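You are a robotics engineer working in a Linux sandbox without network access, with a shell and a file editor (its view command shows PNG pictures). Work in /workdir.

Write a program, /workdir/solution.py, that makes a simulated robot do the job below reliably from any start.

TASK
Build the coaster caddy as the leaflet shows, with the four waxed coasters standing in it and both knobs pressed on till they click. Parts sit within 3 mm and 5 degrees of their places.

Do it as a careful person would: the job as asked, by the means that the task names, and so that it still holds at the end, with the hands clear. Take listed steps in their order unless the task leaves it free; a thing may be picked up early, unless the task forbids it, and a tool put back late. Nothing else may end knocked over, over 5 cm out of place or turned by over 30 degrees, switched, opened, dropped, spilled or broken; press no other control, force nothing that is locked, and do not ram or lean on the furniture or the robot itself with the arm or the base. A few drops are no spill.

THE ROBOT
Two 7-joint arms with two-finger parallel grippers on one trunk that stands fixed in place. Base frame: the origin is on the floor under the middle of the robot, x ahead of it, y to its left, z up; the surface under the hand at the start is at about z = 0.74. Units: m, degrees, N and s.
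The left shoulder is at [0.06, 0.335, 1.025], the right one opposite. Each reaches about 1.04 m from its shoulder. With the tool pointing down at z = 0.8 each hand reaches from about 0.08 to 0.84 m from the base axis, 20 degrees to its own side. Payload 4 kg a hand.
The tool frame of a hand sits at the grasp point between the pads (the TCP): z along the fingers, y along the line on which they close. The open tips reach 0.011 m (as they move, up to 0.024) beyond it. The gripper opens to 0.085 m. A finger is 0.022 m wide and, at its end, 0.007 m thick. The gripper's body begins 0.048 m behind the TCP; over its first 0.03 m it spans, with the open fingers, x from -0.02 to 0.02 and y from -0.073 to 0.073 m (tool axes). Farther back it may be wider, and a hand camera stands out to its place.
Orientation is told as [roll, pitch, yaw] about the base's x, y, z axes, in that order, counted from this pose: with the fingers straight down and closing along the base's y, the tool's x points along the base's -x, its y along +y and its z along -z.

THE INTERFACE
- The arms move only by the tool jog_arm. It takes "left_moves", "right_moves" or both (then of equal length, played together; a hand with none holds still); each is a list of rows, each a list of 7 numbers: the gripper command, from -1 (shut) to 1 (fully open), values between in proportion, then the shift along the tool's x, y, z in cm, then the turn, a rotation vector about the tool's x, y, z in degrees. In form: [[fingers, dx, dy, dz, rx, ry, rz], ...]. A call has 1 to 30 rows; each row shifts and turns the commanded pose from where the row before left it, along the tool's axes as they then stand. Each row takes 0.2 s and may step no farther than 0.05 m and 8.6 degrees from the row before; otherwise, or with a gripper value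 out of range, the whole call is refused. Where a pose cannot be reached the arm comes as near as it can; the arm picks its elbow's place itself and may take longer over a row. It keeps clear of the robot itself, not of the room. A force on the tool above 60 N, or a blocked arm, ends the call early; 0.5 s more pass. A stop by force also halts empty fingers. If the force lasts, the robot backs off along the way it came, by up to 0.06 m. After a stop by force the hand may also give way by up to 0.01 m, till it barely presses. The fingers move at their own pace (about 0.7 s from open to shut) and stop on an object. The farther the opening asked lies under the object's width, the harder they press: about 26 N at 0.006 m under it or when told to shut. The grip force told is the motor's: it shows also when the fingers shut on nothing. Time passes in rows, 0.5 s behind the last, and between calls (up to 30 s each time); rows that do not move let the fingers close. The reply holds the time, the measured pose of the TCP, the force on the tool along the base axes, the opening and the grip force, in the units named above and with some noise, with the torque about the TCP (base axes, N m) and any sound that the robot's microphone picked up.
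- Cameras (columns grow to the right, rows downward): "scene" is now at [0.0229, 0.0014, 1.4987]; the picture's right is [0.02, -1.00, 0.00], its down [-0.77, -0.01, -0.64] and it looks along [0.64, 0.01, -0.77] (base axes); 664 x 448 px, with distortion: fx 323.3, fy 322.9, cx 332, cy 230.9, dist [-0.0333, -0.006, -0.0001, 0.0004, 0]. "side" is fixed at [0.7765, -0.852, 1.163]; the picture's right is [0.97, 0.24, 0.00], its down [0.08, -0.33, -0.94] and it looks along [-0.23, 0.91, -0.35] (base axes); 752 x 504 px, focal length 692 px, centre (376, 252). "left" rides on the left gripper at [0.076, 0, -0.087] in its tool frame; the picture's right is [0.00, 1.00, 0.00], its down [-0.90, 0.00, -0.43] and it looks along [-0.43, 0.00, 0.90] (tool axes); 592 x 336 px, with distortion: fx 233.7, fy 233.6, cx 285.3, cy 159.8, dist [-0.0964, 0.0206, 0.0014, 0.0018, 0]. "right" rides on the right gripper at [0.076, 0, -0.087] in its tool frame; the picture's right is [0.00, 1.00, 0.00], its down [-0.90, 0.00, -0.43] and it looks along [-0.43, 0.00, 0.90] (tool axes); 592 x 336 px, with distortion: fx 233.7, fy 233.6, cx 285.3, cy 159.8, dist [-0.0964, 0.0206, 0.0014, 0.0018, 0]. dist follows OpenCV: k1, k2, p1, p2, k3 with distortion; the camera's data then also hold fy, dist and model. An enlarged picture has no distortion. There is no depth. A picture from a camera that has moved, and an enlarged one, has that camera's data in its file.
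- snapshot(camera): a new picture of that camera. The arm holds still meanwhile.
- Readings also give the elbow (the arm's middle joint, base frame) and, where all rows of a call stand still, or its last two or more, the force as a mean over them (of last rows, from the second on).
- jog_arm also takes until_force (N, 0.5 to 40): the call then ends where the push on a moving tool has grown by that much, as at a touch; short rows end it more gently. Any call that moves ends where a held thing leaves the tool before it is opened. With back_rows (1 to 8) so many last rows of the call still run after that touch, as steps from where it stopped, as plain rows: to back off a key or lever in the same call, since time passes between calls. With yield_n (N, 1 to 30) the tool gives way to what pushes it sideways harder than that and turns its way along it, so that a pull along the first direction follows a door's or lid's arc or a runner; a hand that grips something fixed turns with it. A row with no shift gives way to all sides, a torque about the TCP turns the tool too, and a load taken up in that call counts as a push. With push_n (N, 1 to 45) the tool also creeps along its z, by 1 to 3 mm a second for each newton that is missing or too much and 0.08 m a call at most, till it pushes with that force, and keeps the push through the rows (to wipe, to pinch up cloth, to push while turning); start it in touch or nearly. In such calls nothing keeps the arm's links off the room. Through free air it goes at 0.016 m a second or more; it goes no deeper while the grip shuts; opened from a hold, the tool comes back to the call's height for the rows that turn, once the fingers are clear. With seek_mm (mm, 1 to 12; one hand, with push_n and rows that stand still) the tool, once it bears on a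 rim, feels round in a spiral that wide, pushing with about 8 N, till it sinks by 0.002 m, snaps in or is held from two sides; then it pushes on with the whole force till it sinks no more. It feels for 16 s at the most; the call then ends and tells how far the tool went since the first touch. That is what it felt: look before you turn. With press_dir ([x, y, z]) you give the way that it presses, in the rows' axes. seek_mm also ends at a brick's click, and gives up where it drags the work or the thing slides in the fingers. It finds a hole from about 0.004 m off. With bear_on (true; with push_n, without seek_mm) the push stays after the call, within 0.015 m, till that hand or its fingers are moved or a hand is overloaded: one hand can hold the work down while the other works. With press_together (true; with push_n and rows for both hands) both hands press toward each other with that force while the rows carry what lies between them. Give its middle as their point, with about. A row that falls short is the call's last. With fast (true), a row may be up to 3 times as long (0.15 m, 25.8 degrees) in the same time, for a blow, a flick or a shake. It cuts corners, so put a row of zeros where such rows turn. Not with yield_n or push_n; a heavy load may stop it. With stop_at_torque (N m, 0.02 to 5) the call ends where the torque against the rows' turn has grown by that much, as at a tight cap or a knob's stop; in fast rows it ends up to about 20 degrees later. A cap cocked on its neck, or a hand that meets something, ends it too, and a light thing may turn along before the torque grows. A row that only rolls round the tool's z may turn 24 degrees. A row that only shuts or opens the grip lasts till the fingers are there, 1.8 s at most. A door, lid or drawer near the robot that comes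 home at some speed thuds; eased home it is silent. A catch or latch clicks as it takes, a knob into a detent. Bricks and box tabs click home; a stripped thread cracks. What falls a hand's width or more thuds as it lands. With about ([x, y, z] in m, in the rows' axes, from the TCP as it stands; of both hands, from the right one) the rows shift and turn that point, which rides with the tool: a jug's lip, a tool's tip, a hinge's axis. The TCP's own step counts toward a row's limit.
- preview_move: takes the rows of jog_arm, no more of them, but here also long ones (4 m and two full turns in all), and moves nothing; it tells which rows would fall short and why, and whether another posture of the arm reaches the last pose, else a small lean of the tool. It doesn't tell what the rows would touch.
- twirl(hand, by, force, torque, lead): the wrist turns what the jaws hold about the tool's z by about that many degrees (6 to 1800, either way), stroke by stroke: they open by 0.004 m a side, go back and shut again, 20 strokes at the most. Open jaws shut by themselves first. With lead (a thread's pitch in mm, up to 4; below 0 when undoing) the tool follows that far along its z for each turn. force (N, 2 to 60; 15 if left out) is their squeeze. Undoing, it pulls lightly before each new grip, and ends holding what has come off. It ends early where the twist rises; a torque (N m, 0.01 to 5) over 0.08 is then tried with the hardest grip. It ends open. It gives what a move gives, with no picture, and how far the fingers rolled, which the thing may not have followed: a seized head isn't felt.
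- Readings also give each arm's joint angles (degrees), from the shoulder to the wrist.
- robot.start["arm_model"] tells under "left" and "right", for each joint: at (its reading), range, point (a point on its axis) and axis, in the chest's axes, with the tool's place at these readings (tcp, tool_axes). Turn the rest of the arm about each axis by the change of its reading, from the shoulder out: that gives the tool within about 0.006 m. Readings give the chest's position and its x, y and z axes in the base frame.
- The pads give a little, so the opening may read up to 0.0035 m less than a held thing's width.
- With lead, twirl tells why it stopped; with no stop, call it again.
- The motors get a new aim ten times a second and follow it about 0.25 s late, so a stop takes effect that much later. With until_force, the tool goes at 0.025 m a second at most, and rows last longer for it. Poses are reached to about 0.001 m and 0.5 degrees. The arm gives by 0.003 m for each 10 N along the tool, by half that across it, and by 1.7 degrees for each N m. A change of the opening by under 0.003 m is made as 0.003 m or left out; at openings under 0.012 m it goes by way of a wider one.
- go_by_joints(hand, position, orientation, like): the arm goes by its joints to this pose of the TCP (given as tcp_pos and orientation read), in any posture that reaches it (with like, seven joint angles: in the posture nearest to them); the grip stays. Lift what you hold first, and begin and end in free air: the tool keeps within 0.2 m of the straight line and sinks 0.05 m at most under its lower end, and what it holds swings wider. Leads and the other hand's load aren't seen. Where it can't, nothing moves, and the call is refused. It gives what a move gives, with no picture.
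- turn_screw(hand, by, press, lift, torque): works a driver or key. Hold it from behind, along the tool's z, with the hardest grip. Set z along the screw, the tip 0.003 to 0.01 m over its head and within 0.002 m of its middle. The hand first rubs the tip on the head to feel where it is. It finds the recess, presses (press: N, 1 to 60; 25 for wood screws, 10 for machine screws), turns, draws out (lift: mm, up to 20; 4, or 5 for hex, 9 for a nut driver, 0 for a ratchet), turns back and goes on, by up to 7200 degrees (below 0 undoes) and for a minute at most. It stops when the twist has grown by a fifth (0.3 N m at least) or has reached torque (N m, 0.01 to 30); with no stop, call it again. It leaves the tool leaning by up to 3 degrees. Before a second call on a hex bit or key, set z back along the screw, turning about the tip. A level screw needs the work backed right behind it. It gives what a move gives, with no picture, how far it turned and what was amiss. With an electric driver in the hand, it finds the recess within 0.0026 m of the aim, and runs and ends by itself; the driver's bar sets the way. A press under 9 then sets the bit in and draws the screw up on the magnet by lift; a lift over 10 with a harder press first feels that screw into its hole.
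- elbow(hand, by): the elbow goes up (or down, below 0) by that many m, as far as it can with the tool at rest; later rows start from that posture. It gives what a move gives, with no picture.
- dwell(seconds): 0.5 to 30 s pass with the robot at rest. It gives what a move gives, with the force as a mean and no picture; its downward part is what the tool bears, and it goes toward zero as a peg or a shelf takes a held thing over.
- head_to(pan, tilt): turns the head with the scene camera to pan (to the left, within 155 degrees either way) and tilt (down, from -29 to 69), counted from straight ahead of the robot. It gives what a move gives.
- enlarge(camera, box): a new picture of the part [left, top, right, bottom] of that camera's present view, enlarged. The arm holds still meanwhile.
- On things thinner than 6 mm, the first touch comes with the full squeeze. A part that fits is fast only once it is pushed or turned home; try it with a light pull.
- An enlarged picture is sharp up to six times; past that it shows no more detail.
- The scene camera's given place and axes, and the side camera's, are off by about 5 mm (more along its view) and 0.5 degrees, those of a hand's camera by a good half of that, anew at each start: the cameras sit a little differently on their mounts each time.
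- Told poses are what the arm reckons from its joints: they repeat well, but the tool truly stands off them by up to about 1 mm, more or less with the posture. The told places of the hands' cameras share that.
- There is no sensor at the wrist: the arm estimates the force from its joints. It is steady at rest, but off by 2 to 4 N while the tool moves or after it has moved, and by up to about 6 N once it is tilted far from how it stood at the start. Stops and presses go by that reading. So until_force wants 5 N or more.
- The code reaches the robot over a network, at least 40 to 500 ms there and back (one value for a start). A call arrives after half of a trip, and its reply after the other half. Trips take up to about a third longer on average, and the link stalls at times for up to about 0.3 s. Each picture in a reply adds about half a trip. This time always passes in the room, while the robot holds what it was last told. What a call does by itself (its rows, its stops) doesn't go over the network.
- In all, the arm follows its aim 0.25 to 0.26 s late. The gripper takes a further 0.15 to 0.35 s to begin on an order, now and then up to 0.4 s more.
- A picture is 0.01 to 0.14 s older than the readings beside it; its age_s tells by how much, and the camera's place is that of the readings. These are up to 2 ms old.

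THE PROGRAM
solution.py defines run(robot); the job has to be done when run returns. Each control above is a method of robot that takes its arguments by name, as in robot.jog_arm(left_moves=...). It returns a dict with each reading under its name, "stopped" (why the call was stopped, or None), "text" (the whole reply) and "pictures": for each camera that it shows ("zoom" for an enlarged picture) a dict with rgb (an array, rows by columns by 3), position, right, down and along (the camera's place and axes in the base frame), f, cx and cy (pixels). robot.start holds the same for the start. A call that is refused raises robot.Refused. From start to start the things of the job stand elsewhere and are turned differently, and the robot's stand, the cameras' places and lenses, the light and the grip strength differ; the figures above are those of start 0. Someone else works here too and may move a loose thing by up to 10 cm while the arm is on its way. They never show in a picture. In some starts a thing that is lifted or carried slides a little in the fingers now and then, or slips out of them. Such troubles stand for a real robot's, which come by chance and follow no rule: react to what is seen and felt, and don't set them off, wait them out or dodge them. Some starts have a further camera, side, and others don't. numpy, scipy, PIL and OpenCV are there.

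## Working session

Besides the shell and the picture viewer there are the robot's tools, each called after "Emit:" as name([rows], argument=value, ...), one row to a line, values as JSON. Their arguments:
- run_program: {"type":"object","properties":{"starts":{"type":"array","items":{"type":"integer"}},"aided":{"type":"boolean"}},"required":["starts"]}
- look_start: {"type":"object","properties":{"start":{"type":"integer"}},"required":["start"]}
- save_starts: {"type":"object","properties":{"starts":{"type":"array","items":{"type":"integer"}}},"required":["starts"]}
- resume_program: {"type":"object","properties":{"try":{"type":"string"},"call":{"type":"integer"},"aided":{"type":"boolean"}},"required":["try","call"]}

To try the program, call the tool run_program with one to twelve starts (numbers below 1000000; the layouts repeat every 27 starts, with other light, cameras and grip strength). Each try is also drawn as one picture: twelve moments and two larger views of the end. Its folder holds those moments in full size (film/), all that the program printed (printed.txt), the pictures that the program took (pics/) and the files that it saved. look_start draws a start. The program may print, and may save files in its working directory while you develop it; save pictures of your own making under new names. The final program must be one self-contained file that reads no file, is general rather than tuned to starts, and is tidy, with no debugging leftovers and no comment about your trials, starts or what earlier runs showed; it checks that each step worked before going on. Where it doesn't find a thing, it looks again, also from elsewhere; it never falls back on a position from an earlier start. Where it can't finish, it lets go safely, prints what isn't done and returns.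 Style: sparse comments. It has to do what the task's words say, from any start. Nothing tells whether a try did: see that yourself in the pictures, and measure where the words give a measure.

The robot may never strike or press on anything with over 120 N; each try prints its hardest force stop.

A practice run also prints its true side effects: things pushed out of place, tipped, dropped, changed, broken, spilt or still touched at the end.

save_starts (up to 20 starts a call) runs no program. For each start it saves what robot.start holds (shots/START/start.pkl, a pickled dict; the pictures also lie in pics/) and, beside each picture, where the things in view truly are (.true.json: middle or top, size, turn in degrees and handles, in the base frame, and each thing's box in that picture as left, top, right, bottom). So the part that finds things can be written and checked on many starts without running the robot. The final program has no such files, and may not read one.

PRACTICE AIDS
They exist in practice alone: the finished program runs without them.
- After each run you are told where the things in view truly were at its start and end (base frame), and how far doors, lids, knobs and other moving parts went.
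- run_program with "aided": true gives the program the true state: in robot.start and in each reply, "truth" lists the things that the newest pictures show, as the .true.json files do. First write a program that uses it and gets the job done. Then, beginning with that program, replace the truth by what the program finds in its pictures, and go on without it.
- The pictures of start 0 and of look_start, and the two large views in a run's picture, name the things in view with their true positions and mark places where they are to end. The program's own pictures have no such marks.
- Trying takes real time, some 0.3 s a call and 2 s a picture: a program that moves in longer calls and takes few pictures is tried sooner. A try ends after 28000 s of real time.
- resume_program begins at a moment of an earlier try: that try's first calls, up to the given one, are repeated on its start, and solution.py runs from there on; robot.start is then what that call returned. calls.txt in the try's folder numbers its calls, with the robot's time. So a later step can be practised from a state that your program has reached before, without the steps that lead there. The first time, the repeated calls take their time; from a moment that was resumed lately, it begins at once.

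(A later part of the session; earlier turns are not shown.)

```bash
cd /workdir && sed -n 1,340p dev/p5_job.py
```

```text
# ---------------------------------------------------------------- the job

class Odds:
    """Where an opening may lie (mm), judged by the touches that have missed it."""
    GRID = np.moveaxis(np.indices((71, 71)), 0, -1) * 0.2 - 7

    def __init__(self, about, play):
        self.about, self.play = about, np.array(play)
        self.chance = sum(share / size ** 2 * np.exp(-0.5 * (norm(self.GRID) / size) ** 2) for share, size in ((0.85, 0.9), (0.15, 2.4)))

    def missed(self, at):
        self.chance *= 1 - 0.9 * np.prod(ramp(abs(self.GRID + self.about - at) - self.play, 0.3, -0.3), -1)

    def best(self):
        hit = ndimage.gaussian_filter(ndimage.uniform_filter(self.chance, (self.play * 10).astype(int) | 1, mode="constant"), 2)
        return self.about + self.GRID[np.unravel_index((hit * (1 - 1e-3 * norm(self.GRID))).argmax(), hit.shape)]


@dataclass
class Plan:
    arm: Arm
    part: Part
    grip: Grip
    cost: float
    seat: np.ndarray = None  # the part on the base; None if it is only to be set down elsewhere
    put: np.ndarray = None  # the tool's pose as it sets it down
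    tilt: float = 0.0
    lead: float = 1.0  # the part's leading end
    G: np.ndarray = None  # the part in the tool frame, while it is held
    width: float = 0.0
    watch: Watch = None
    slid: bool = False

    def take(self):
        return self.part.T @ self.grip.rock @ self.grip.T

    def opening(self):
        return self.grip.width + self.grip.play

    def held(self):
        return self.arm.T @ self.G

    def squared(self):
        """The held part in the tool frame, as flat jaws leave it."""
        G = turning(self.G[:3, :3] @ self.grip.T[:3, 1], (0, 1, 0)) @ self.G
        G[:3, 3] = self.G[:3, 3] * (1, 0, 1)
        return G

    def load(self):
        """The part in the tool frame; if it has slid, in all the ways that it may hang."""
        shape = self.part.kind.shape.moved(inverse(self.grip.T) if self.G is None else self.G)
        if not self.slid:
            return shape
        pad, down = pose((0, 0, 0.014)), -UP @ self.arm.T[:3, :3]
        x, _, z = shape.middle() - pad[:3, 3]
        swing = 2 * wrap(np.degrees(np.arctan2(down[0], down[2]) - np.arctan2(x, z)))
        return total(shape.moved(pose(0.008 * down) @ pad @ pose(pitch=a) @ inverse(pad)) for a in np.linspace(0, swing, 5))

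    def way_in(self, height):
        """The part's pose in the frame of its seat, at this height."""
        heights, *values = np.transpose(self.part.kind.way_in)
        shift, slope = (self.lead * np.interp(height / MM, heights, v) for v in values)
        return pose((shift * MM, 0, height + self.part.kind.rest), 0, slope, self.tilt)


class Job:
    def __init__(self, robot):
        self.robot = robot
        self.failures = (Trouble, robot.Refused)
        self.arms = [Arm(robot, side) for side in ("left", "right")]
        self.bench = Bench()
        self.holding = None  # the plan of the part in a hand
        self.spot = None  # where the part in work was last known
        self.tried = []  # the arms and grips used since a part was last fitted

    # -------- moving

    def route(self, arm, B, margin=0.03):
        """A path for the open hand that rises no higher than it must and ends straight over B."""
        obstacles, hand = self.bench.obstacles(), hand_shape(OPEN)
        way = [arm.aim] + arm.sweep(arm.aim, B)
        need = []
        for T in way:
            while clearance(hand.moved(T), obstacles, margin) < margin:
                T = raised(T, 0.015)
            need.append(T[2, 3])
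        need = np.minimum(np.maximum.accumulate(need), np.maximum.accumulate(need[::-1])[::-1])
        way = [raised(T, z - T[2, 3]) for T, z in zip(way, ndimage.maximum_filter1d(need, 3))]
        return line(arm.aim, way[0], 0.02), paced(way, margin + 0.005)

    def make_way(self, arm):
        for other in self.arms:
            if other is not arm:
                self.park(other)
        self.untangle(arm)

    def untangle(self, arm):
        """Brings an arm that has wound up back to its usual posture, high over the bench."""
        if arm.tangled():
            reach = wrist(arm.aim) - arm.shoulder
            arm.follow([shifted(arm.aim, 0.04 * unit(UP + unit(reach * (1, 1, 0)) * np.sign(0.5 - norm(reach))))])
            for path in self.route(arm, arm.home):
                arm.follow(path)
            if arm.T[2, 3] < 1.06:
                raise Trouble(f"the {arm.side} arm is stuck")
            arm.go_home()

    def way_to(self, arm, B, onward=()):
        """A route to over B that the arm can follow, as well as these poses after it; or None."""
        for margin in (0.03, 0.012):
            rise, across = self.route(arm, B, margin)
            if arm.can_follow(rise + across + list(onward)):
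                return rise, across
        return None

    def can_travel(self, arm, B, onward=()):
        self.make_way(arm)
        return self.way_to(arm, B, onward) is not None

    def travel(self, arm, B, command=1.0):
        rise, across = self.way_to(arm, B) or self.route(arm, B)
        self.move(arm, rise)
        arm.command = command
        self.move(arm, across)

    def move(self, arm, path, **options):
        stopped = arm.follow(path, **options)
        self.check_hold()
        if stopped:
            raise Trouble(f"the {arm.side} hand was stopped: {stopped}")

    def park(self, arm):
        if gap(arm.T, arm.rest)[0] < 0.03:
            return
        if self.bench.row is None:
            up = raised(arm.aim, max(0.0, 1.08 - arm.T[2, 3]))
            self.move(arm, line(arm.aim, up, 0.03) + arm.sweep(up, arm.rest))
        else:
            self.untangle(arm)
            self.travel(arm, arm.rest)

    def check_hold(self):
        plan = self.holding
        if plan:
            self.spot = apply(plan.held(), plan.part.kind.shape.middle())
            if plan.part.kind is END and 0.006 < plan.arm.width < plan.width - 0.002:
                plan.G, plan.width, plan.slid = inverse(plan.arm.T) @ raised(plan.held(), -0.04), plan.arm.width, True
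                raise Trouble("the end piece slid down to its peg")
            if plan.arm.width < plan.width - 0.005:
                self.holding = None
                raise Trouble(f"the {plan.part.kind.name} slipped out")

    # -------- looking

    def overview(self, pan=-8, tilt=56):
        for arm in self.arms:
            self.park(arm)
        self.robot.head_to(pan=pan, tilt=tilt)
        whole = Picture(self.robot.snapshot(camera="scene")["pictures"]["scene"])
        corners = whole.project(np.array([(0.18, 0.38, TABLE), (0.18, -0.6, TABLE), (0.8, 0.45, 1.03), (0.95, -0.5, 1.0)]))
        box = np.clip([corners.min(0), corners.max(0)], 0, whole.size).astype(int).ravel().tolist()
        return Picture(self.robot.enlarge(camera="scene", box=box)["pictures"]["zoom"])

    def survey(self):
        for arm in self.arms:
            arm.calibrate(self.robot.start["pictures"][arm.side])
        for pan, tilt in ((-8, 56), (5, 50), (-20, 62)):
            picture = self.overview(pan, tilt)
            if self.bench.lay_out(picture):
                self.bench.find_loose(picture, True)
                return
        raise Trouble("the kit wasn't found")

    def look_round(self, spot):
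        """Pictures of a spot from four sides."""
        arm = self.arms[int(spot[1] < 0.03)]
        things, obstacles = self.bench.things(), self.bench.obstacles()
        near = spot + 0.02 * (np.indices((3, 3, 2)).reshape(3, -1).T - (1, 1, 0))
        near = near[things.distance(near) > 0]
        views = []
        for yaw, lean in product(np.arange(0, 360, 30) + RANDOM.uniform(0, 30), (0, 15, 30)):
            for back in np.arange(0.11, 0.33, 0.03):
                T = tool(spot, yaw, lean) @ pose((0, 0, -back))
                if clearance(hand_shape(OPEN).moved(T), obstacles) >= 0.03:
                    eye = apply(T, CAMERA[:3, 3])
                    hidden = np.any([solid.hides(near, eye) for solid in things.solids], 0).sum() / 18
                    views.append((2 * arm.strain(T) ** 2 + 3 * back + 2 * hidden - lean / 100 + RANDOM.uniform(0, 0.2), T, unit(eye - spot)))
                    break
        pictures, sides = [], []
        while views and len(pictures) < 4:
            alike = [max([np.exp(-(norm(side - other) / 0.6) ** 2) for other in sides], default=0) for _, _, side in views]
            _, T, side = views.pop(np.argmin([view[0] + 2 * a for view, a in zip(views, alike)]))
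            if self.can_travel(arm, T):
                self.travel(arm, T)
                pictures.append(arm.look())
                sides.append(side)
        return pictures

    def look_near(self, kind, spot):
        self.bench.unsure = column(spot, 0.12, spot[2] + kind.shape.reach())
        pictures = self.look_round(np.r_[spot[:2], min(spot[2], TABLE + 0.05)])
        if not all([self.bench.check_base(picture) for picture in pictures]):
            self.look_for_base()
        return len(pictures) > 1 and self.bench.find_stray(pictures, kind, spot)

    def look_for(self, kind):
        """Looks for a missing part: where it was last, then all over the bench, then at the caddy."""
        if self.spot is None or not self.look_near(kind, self.spot):
            picture, before = self.overview(), self.bench.missing(kind)
            self.bench.find_loose(picture, True)
            if self.bench.missing(kind) == before:
                spots = self.bench.unexplained(picture, kind) + [self.bench.base[:3, 3] + 0.03 * UP]
                if not any(self.look_near(kind, spot) for spot in spots):
                    raise Trouble(f"the {kind.name} wasn't found")
        self.spot = None

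    def look_for_base(self):
        if not self.bench.find_base(self.overview()):
            raise Trouble("the base wasn't found")
        self.bench.rough.add("base")

    def sight(self, plan):
        """Checks the held part and measures it against the caddy, in one picture."""
        arm, part = plan.arm, plan.part
        picture = arm.look()
        self.check_hold()
        if part.slides < 3 and plan.watch.slid(picture, part.kind.slide):
            plan.slid, part.slides = True, part.slides + 1
            raise Trouble(f"the {part.kind.name} slid in the fingers")
        held = Guess(part.kind.shape.moved(plan.G), arm.T, spread(0, 0.4, 0, 0.3, 0, 0.3))
        plan.G = inverse(arm.T) @ fit([picture], held, self.bench.things(), 0.002).T @ plan.G
        if not self.bench.check_base(picture, part.kind.shape.moved(plan.held())):
            raise Trouble("the caddy isn't where it was")

    # -------- planning

    def seat_choices(self, kind):
        seats = self.bench.free_seats(kind)
        done = [part.T for part in self.bench.fitted if part.kind is kind]
        if kind is COASTER:  # along the row, all facing one way
            seats = [min(seats, key=lambda S: min(gap(S, T)[0] for T in done))] if done else [seats[0], seats[-1]]
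        far = max(seats, key=lambda S: gap(self.bench.base @ S, self.bench.fixed["stand"])[0])
        for S, turn, tilt in product(seats, kind.turns, kind.tilts):
            seat = S @ pose(yaw=turn)
            if not (kind is COASTER and done and gap(seat, done[0])[1] > 90):
                yield seat, tilt, 1.0 * (kind is END and S is not far) + abs(tilt) / 20

    def goal(self, plan):
        """The tool's pose with the part in its seat."""
        return self.bench.base @ plan.seat @ pose(roll=plan.tilt) @ plan.grip.T

    def takes(self, part, grips):
        for arm, grip in product(self.arms, grips):
            plan = Plan(arm, part, grip, grip.cost)
            T = plan.take()
            if arm.lifting_strain(T) <= 1.1 and T[2, 2] < -0.35:
                plan.cost += 0.7 * self.tried.count((arm, grip))
                plan.cost += arm.lifting_strain(T) ** 2 + gap(arm.T, T)[0] / 2 + abs(arm.winding(T) - 180 + arm.joints[6]) / 900
                yield plan

    def roomy(self, plans):
        """The cheapest of these plans that leave the hand room, with the cost of their tightness."""
        rooms, best = {}, []
        for plan in sorted(plans, key=lambda plan: plan.cost):
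            if len(best) >= 6 and plan.cost > sorted(p.cost for p in best)[5]:
                break
            if plan.grip not in rooms:
                rooms[plan.grip] = self.bench.room(plan.take(), plan.opening(), plan.part)
            if rooms[plan.grip] > 0.0005:
                room = 0.012 if plan.seat is None else self.bench.room(self.goal(plan), plan.grip.width + 0.004, plan.part)
                plan.cost += 3 * (1 - rooms[plan.grip] / 0.012) ** 2 + 3 * (1 - room / 0.012) ** 2
                best += [plan] if room > -0.004 * (plan.part.kind is COASTER) else []  # its neighbour tips aside
        return sorted(best, key=lambda plan: plan.cost)

    def plans(self, part):
        """The ways to fit this part."""
        found = []
        for start, (seat, tilt, cost) in product(self.takes(part, part.kind.grips), self.seat_choices(part.kind)):
            plan, arm = replace(start, seat=seat, tilt=tilt, lead=np.sign(start.grip.T[0, 3] + 1e-6)), start.arm
            put = self.goal(plan)
            strain = arm.lifting_strain(put)
            plan.cost += cost + strain ** 2 + abs(arm.winding(put) - arm.winding(plan.take())) / 600
            found += [plan] if strain <= 1.1 else []
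        return self.roomy(found)

    def carry_way(self, plan, A, B):
        return plan.arm.lowest_way(A, B, hand_shape(plan.grip.width), plan.load(), self.bench.relief(plan.part), plan.G is not None)

    def seat_plan(self, parts):
        routed = []
        for plan in sorted((plan for part in parts for plan in self.plans(part)), key=lambda plan: plan.cost)[:12]:
            if len(routed) >= 3 and plan.cost + 0.3 > min(other.cost for other, _ in routed):
                break
            on, _, toll = self.carry_way(plan, plan.take(), raised(self.goal(plan), plan.part.kind.hover + plan.part.kind.rest))
            plan.cost += 2 * max(map(plan.arm.strain, on)) ** 2 + toll / 3
            routed.append((plan, on))
        for plan, on in sorted(routed, key=lambda pair: pair[0].cost):
            if self.can_travel(plan.arm, drawn_back(plan.take(), 0.06), [plan.take()] + on + [self.goal(plan)]):
                return plan
        return None

    def rolls(self, part):
        """The ways to stand this part up where it lies."""
        bench, found = self.bench, []
        things = bench.things(part) + bench.keep_off
        for plan in self.takes(part, part.kind.rolls):
            edge = part.T @ plan.grip.edge
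            if abs(edge[2, 0]) > 0.1 or edge[2, 3] > TABLE + 0.004:
                continue
            way, stood = plan.grip.way(part.T)
            stood = part.kind.shape.moved(stood)
            strain = max(map(plan.arm.lifting_strain, way[3::4]))
            if strain < 1 and bench.off_bench(stood.points()).max() < -0.01 and clearance(stood, things) > 0.004:
                room = min(clearance(hand_shape(plan.opening()).moved(T), things, 0.015) for T in [plan.take()] + way[3::4])
                plan.cost += 2 * strain ** 2 + 3 * (1 - room / 0.015) ** 2
                found += [plan] if room > 0.001 else []
        return found

    def roll_plan(self, parts):
        for plan in sorted((plan for part in parts for plan in self.rolls(part)), key=lambda plan: plan.cost)[:10]:
            way = plan.grip.way(plan.part.T)[0]
            if self.can_travel(plan.arm, drawn_back(plan.take(), 0.06), way + [raised(way[-1], 0.12)]):
                return plan
        return None

    def usable(self, part, T):
        """Whether the part could be fitted, or at least stood up, if it lay at T."""
        before, part.T = part.T, settled(part.kind, T)
        if part.T[2, 2] > 0.9:
            found = self.plans(part)
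        else:
            found = self.rolls(part) or self.roomy(self.takes(part, [grip for grip in part.kind.spare_grips if grip.down[2, 2] > 0.9]))
        part.T = before
        return bool(found)

    def drag_way(self, plan, B):
        """The tool's level way to over B, or None if the part or the hand would meet something."""
        A, shares = plan.take(), np.linspace(0, 1, 17)
```

```bash
cd /workdir && sed -n 341,700p dev/p5_job.py
```

```text
        way = [shifted(R, A[:3, 3] + s * (B - A)[:3, 3] * (1, 1, 0)) for R, s in zip(plan.arm.turns(A, B, shares, False), shares)]
        things, part, hand = self.bench.things(plan.part), plan.part.placed().moved(inverse(A)), hand_shape(plan.opening())
        least = clearance(part.moved(A), things, 0.004) - 0.001
        clear = all(clearance(part.moved(T), things, 0.004) > least and clearance(hand.moved(T), things, 0.004) > 0 for T in way)
        return way if clear and gap(A, B)[1] < 100 else None

    def free_spots(self, plan):
        """Places where the part could be set down and taken again, the handiest first; each with the tool's pose and way there."""
        arm, shape, bench, dragged = plan.arm, plan.part.kind.shape, self.bench, isinstance(plan.grip, Drag)
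        A, G = (plan.take(), inverse(plan.grip.T)) if plan.G is None else (arm.aim, plan.G)
        down = shape.moved(plan.grip.down)
        down = shifted(plan.grip.down, -np.r_[down.middle()[:2], down.points()[:, 2].min()])
        turns = heading(inverse(bench.row)) + np.arange(-90, 91, 15) if dragged else range(0, 360, 30)
        places = [bench.row @ pose((u * MM, v * MM, 0), yaw) @ down for u, v, yaw in product(range(-480, 130, 30), range(-190, 100, 30), turns)]
        spots = [(2 * arm.lifting_strain(T) ** 2 + gap(A, T)[0] * 2 + abs(arm.winding(T) - arm.winding(A)) / 300, P, T)
                 for P, T in zip(places, places @ inverse(G))]
        things, load, tried, found = bench.things(plan.part) + bench.keep_off, plan.load(), [A], 0
        for margin, (cost, P, T) in product((0.025, 0.01), sorted(spots, key=lambda spot: spot[0])):
            if found == 6 or len(tried) == 40:
                return
            if (cost < 3.5 and all(distance > 0.09 or angle > 25 for distance, angle in (gap(T, other) for other in tried))
                    and bench.off_bench(apply(T, load.points())).max() < -0.02 and clearance(load.moved(T), things) > margin
                    and bench.room(T, plan.opening(), plan.part) > margin / 3 and (not dragged or self.drag_way(plan, T))):
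                tried.append(T)
                if self.usable(plan.part, P):
                    found += 1
                    yield P, T, self.drag_way(plan, T) if dragged else self.carry_way(plan, A, T)[0]

    def shift_plan(self, parts, grips=lambda part: part.kind.grips + part.kind.spare_grips):
        """A way to bring one of these parts to where it can be taken for fitting."""
        plans = [plan for part in parts for plan in self.roomy(self.takes(part, grips(part)))]
        for plan in sorted(plans, key=lambda plan: plan.cost)[:8]:
            for _, plan.put, way in self.free_spots(plan):
                if self.can_travel(plan.arm, drawn_back(plan.take(), 0.06), [plan.take()] + way + [plan.put]):
                    return plan
        return None

    def choose(self, kind):
        parts = self.bench.loose_ones(kind)
        strays, laid_out = [part for part in parts if part.stray], [part for part in parts if not part.stray]
        if kind.wood == "pale":  # from the open end of their holder
            laid_out = sorted(laid_out, key=lambda part: gap(part.T, self.bench.base)[0])[:1]
        planners = (self.seat_plan, self.roll_plan, self.shift_plan, partial(self.shift_plan, grips=Part.drags))
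        for group, planner in product((strays, laid_out), planners):
            plan = planner(group)
            if plan:
                return plan
        self.forget((strays + laid_out)[0])
        raise Trouble(f"the {kind.name} can't be reached")

    def forget(self, part):
        """Has a part looked for afresh."""
        self.bench.loose.remove(part)
        self.spot = part.middle()

    # -------- the steps

    def approach(self, kind):
        """Brings a hand over a part of this kind and looks at it; None if things aren't as planned."""
        plan = self.choose(kind)
        before, self.spot = plan.part.T, plan.part.middle()
        self.tried.append((plan.arm, plan.grip))
        self.travel(plan.arm, drawn_back(plan.take(), 0.06))
        if not self.bench.update(plan.arm.look(), plan.part):
            self.look_for_base()
        elif (plan.part in self.bench.loose and gap(before, plan.part.T)[0] < 0.03
              and self.bench.room(plan.take(), plan.opening(), plan.part) > 0.0):
            return plan
        return None

    def come_down(self, plan, T):
        arm = plan.arm
        arm.command = 2 * plan.opening() / OPEN - 1
        over = drawn_back(T, min(0.15, arm.T[2, 3] - T[2, 3]))
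        self.move(arm, line(arm.aim, over, 0.01) + [over] * 3)
        self.move(arm, line(over, T, 0.005), until_force=10)

    def roll_up(self, plan):
        arm, part = plan.arm, plan.part
        edge, (way, stood) = part.T @ plan.grip.edge, plan.grip.way(part.T)
        self.forget(part)
        self.come_down(plan, shifted(plan.take(), 0.003 * edge[:3, 1] + 0.005 * edge[:3, 2]))
        self.move(arm, line(arm.aim, shifted(plan.take(), 0.002 * edge[:3, 1]), 0.002))
        arm.follow(line(arm.aim, way[0], 0.001))
        arm.grip(plan.grip.width - 0.003)
        self.spot = (self.spot + apply(stood, part.kind.shape.middle())) / 2
        for piece in np.split(np.array(way), (6, 11, 16, 20, 21, 22, 23)):
            if not arm.stuck and norm(arm.force) < 30:
                arm.follow(list(piece))
        arm.grip(plan.grip.width + 0.008)
        self.move(arm, line(arm.aim, shifted(arm.aim, 0.04 * UP - 0.006 * arm.aim[:3, 2]), 0.005))

    def drag(self, plan):
        arm, way = plan.arm, self.drag_way(plan, plan.put)
        self.forget(plan.part)
        if way:
            self.come_down(plan, raised(way[0], 0.008))
            arm.follow(line(arm.aim, raised(way[0], -0.005), 0.0015), until_force=5)
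            way = paced(way[:1] + way, 0.004)
            for piece in np.array_split(np.array(way), len(way) // 25 + 1):
                arm.follow([raised(T, arm.aim[2, 3] - T[2, 3]) for T in piece], push_n=6)
            self.spot = arm.T[:3, 3] + TIP * arm.T[:3, 2]
            self.move(arm, line(arm.aim, raised(arm.aim, 0.04), 0.008))

    def take(self, plan):
        arm, part = plan.arm, plan.part
        self.forget(part)
        self.come_down(plan, plan.take())
        arm.grip(0.0)
        if not -0.004 < arm.width - plan.grip.width < 0.002:
            raise Trouble(f"the fingers didn't close on the {part.kind.name}")
        plan.G = inverse(arm.T) @ part.T @ plan.grip.rock
        plan.G, plan.width, self.holding = plan.squared(), arm.width, plan
        plan.watch = Watch(arm.look(), plan.load().moved(arm.T), self.bench.things())

    def seating(self, plan, height, offset=(0, 0)):
        """The tool pose that holds the part at this height over its seat."""
        goal = self.bench.base @ plan.seat @ shifted(plan.way_in(height), np.r_[offset, 0] * MM)
        T = goal @ inverse(plan.squared())
        return shifted(T, goal[:3, 3] - (T @ plan.G)[:3, 3])

    def standing(self, plan):
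        """The held part's offset from its way in (mm) and its height over its seat."""
        at = apply(inverse(self.bench.base @ plan.seat), plan.held()[:3, 3]) - plan.part.kind.rest * UP
        return (at - plan.way_in(at[2])[:3, 3])[:2] / MM, at[2]

    def carry(self, plan):
        """Brings the held part over its seat, with a look before the narrow stretch."""
        arm = plan.arm
        for leg in range(6):
            hover = self.seating(plan, plan.part.kind.hover)
            distance, angle = gap(arm.T, hover)
            if leg and distance < 0.008 and angle < 8:
                return
            way, roomy, _ = self.carry_way(plan, arm.aim, hover)
            self.move(arm, way[:roomy])
            if leg or len(way) - roomy < 4:
                self.move(arm, paced([arm.aim] + way[roomy:] + [hover], 0.005), until_force=9)
            self.sight(plan)
        raise Trouble(f"the {plan.part.kind.name} didn't get over its place")

    def feel_in(self, plan):
        """Lowers the held part; where it catches, tries likely places round about. True once it is home."""
        arm, kind = plan.arm, plan.part.kind
        gates = np.array(list(kind.gates)) * MM
        wanted = aimed = np.zeros(2)
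        height, caught, gate, odds = kind.hover, np.inf, None, None
        for _ in range(22):
            last = max([-0.006, *gates[gates + 0.004 < height] + 0.0025])
            steps = [height]
            while steps[-1] > last:
                near = any(-0.004 < steps[-1] - z < 0.005 for z in (*gates, 0.0, -0.004))
                steps.append(max(last, steps[-1] - (0.0012 if near else 0.004)))
            down = [self.seating(plan, z, aimed) for z in steps]
            lift = raised(arm.aim, max(0.0, down[0][2, 3] - arm.aim[2, 3]))
            stopped = arm.follow([lift] + line(lift, down[0], 0.002, 1) + down, until_force=7)
            self.check_hold()
            at, height = self.standing(plan)
            if height < -0.003 - kind.rest:  # it gives way in the fingers, or nothing is under it
                return False
            if height < (4 + kind.slide) * MM and (stopped or last < 0):
                return True
            if stopped or height > last + 0.002:
                nearest = min(kind.gates, key=lambda z: abs(z - height / MM))
                if nearest == gate and height < caught - 0.004:  # it gives way in the fingers
                    return False
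                if height < caught - 0.0025:
                    caught, gate, odds = height, nearest, Odds(wanted, kind.gates[nearest])
                if height < caught + 0.002:
                    odds.missed(at)
                wanted = odds.best()
                height += 0.0025
            aimed = wanted + np.clip(0.6 * (aimed - at), -1, 1)
        return False

    def insert(self, plan):
        for _ in range(3):
            self.carry(plan)
            if self.feel_in(plan):
                return
            offset, height = self.standing(plan)
            hover = plan.part.kind.hover
            self.move(plan.arm, [self.seating(plan, z, offset) for z in np.arange(min(height, hover - 0.004) + 0.004, hover + 0.002, 0.004)])
        raise Trouble(f"the {plan.part.kind.name} didn't go home")

    def press(self, arm):
        """Presses down harder and harder; True at a click."""
        for force in (12, 22, 30):
            if "snap" not in arm.reply["text"]:
                arm.follow(line(arm.aim, raised(arm.aim, -0.0004 * force), 0.001), until_force=force)
        return "snap" in arm.reply["text"]

    def reach_in(self, arm, T):
        """Brings the shut fingers down to T."""
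        if norm(T[:2, 3] - arm.aim[:2, 3]) > 0.02:
            self.travel(arm, T, -1.0)
        arm.grip(0.0)
        self.move(arm, line(arm.aim, raised(T, arm.aim[2, 3] - T[2, 3]), 0.008) + line(raised(T, arm.aim[2, 3] - T[2, 3]), raised(T, 0.025), 0.012))
        self.move(arm, line(arm.aim, T, 0.004), until_force=10)

    def press_from_above(self, plan):
        """Presses on a part's top with shut fingers; True if it is home."""
        arm, kind = plan.arm, plan.part.kind
        top = kind.shape.points()[:, 2].max() * UP
        touch = touching(self.goal(plan), apply(self.bench.base @ plan.seat, top), -UP)
        self.reach_in(arm, raised(touch, 0.008))
        arm.follow(line(arm.aim, raised(touch, -0.006), 0.0012), until_force=7)
        home = self.press(arm) if kind is KNOB else abs(arm.T[2, 3] - touch[2, 3]) < 0.0022
        self.move(arm, line(arm.aim, drawn_back(touch, 0.05), 0.008))
        return home

    def pushes(self, plan):
        """For each end of a rail, the tool's pose as it pushes the rail just past its seat; the handier end first."""
        found = []
        for end, lean in product((1, -1), (0, 12, 24, 36)):
            turned = pose(pitch=end * lean) @ tool((0, 0, 0), heading(plan.grip.T))
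            T = self.bench.base @ plan.seat @ touching(turned, (end * 0.082, 0, 0.014), np.array([-end, 0, 0]))
            room = self.bench.room(T, 0.0, plan.part)
            found.append((plan.arm.lifting_strain(T) ** 2 + 3 * (1 - room / 0.012) ** 2 + abs(lean - 12) / 60, end, T))
        best = sorted((min((f for f in found if f[1] == end), key=lambda f: f[0]) for end in (1, -1)), key=lambda f: f[0])
        return [(end, T) for cost, end, T in best if cost < 4 or cost == best[0][0]]

    def push_along(self, plan, pushes):
        """Pushes a rail that lies in its slots to and fro till it is home."""
        arm = plan.arm
        for end, T in (pushes * 3)[:3]:
            out = end * 0.011 * (self.bench.base @ plan.seat)[:3, 0]
            start = shifted(T, out + 0.011 * UP)
            self.reach_in(arm, start)
            arm.follow(line(arm.aim, T, 0.0012), until_force=9)
            self.move(arm, line(arm.aim, shifted(T, out), 0.004) + line(shifted(T, out), raised(start, 0.04), 0.01))
            if self.press_from_above(plan):
                return True
        return False

    def let_go(self, arm):
        self.holding = None
        arm.grip(arm.width + (0.005 if abs(arm.width - 0.015) < 0.002 else 0.012))
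        self.move(arm, line(arm.aim, drawn_back(arm.aim, 0.07), 0.008))

    def put_down(self, plan):
        """Sets the held part on a free spot of the bench, or failing that on whatever is under it."""
        arm, part = plan.arm, plan.part
        for P, T, way in self.free_spots(plan):
            if arm.can_follow(way + [T]):
                self.move(arm, way)
                arm.follow(line(arm.aim, raised(T, -0.012), 0.002), until_force=12 if plan.slid else 6)
                self.check_hold()
                part.T, part.rough, part.stray = settled(part.kind, P), False, True
                self.bench.loose.append(part)
                break
        else:
            height = apply(plan.held(), part.kind.shape.points())[:, 2].min() - TABLE
            arm.follow(line(arm.aim, raised(arm.aim, -height - 0.005), 0.003), until_force=6)
        self.let_go(arm)

    def sits_right(self, plan):
        """Whether the part shows in its seat; its cross edges tell the most about its height."""
        plan.arm.grip(0.05)
        picture, bench, shape = plan.arm.look(), self.bench, plan.part.kind.shape
        base_seen = bench.check_base(picture, shape.moved(bench.base @ plan.seat))
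        whole = fit([picture], Guess(shape, bench.base @ plan.seat, spread(0.7, 0.7, 4, 2, 1, 0.5)), bench.things())
        across = Shape(shape.solids, [shape.marks[abs(shape.marks["along"][:, 1]) > 0.7]])
        ends = fit([picture], Guess(across, whole.T, spread(1, 0, 0.7, 0, 0.5, 0)), bench.things(), 0.002)
        return base_seen and whole.change[2] < 0.0025 and min(whole.match, ends.match) > 0.53

    def fit_one(self, kind):
        plan = self.approach(kind)
        if not plan:
            return
        {Grip: self.take, Roll: self.roll_up, Drag: self.drag}[type(plan.grip)](plan)
        if plan.seat is None:
            return
        pushes = self.pushes(plan) if kind is RAIL else None
        plan.lead = pushes[0][0] if pushes else plan.lead
        self.insert(plan)
        clicked = kind is KNOB and self.press(plan.arm)
        self.let_go(plan.arm)
        plan.part.T = plan.seat
        if kind is RAIL:
            home = self.push_along(plan, pushes)
        else:
            home = (clicked if kind is KNOB else self.sits_right(plan)) or (kind is not COASTER and self.press_from_above(plan))
        if not home:
            raise Trouble(f"the {kind.name} doesn't sit right")
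        self.bench.fitted.append(plan.part)
        self.spot, self.tried = None, []

    def free_hands(self):
        if self.holding:
            self.put_down(self.holding)
        for arm in self.arms:
            if arm.command < 0 and arm.width > 0.004 and arm.command < 2 * arm.width / OPEN - 1.2:
                self.let_go(arm)

    def do_step(self, kind):
        trouble = Trouble(f"the {kind.name} couldn't be taken")
        for _ in range(len(kind.seats) + 14):
            try:
                self.free_hands()
                if self.bench.missing(kind) and (self.spot is not None or not self.bench.loose_ones(kind)):
                    self.look_for(kind)
                if self.bench.free_seats(kind):
                    self.fit_one(kind)
            except self.failures as failure:
                trouble = failure
            if not self.bench.free_seats(kind):
                return
        raise trouble

    def finish(self):
        for step in [self.free_hands] + [partial(self.park, arm) for arm in self.arms]:
            try:
                step()
            except self.failures as failure:
                print("The hands aren't clear:", failure)

    def build(self):
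        self.survey()
        for kind in STEPS:
            self.do_step(kind)


def run(robot):
    job = Job(robot)
    try:
        job.build()
    except job.failures as failure:
        print(f"Stopped: {failure}. Not fitted:",
              ", ".join(f"{len(job.bench.free_seats(kind))} x {kind.name}" for kind in STEPS if job.bench.free_seats(kind)))
    job.finish()
```

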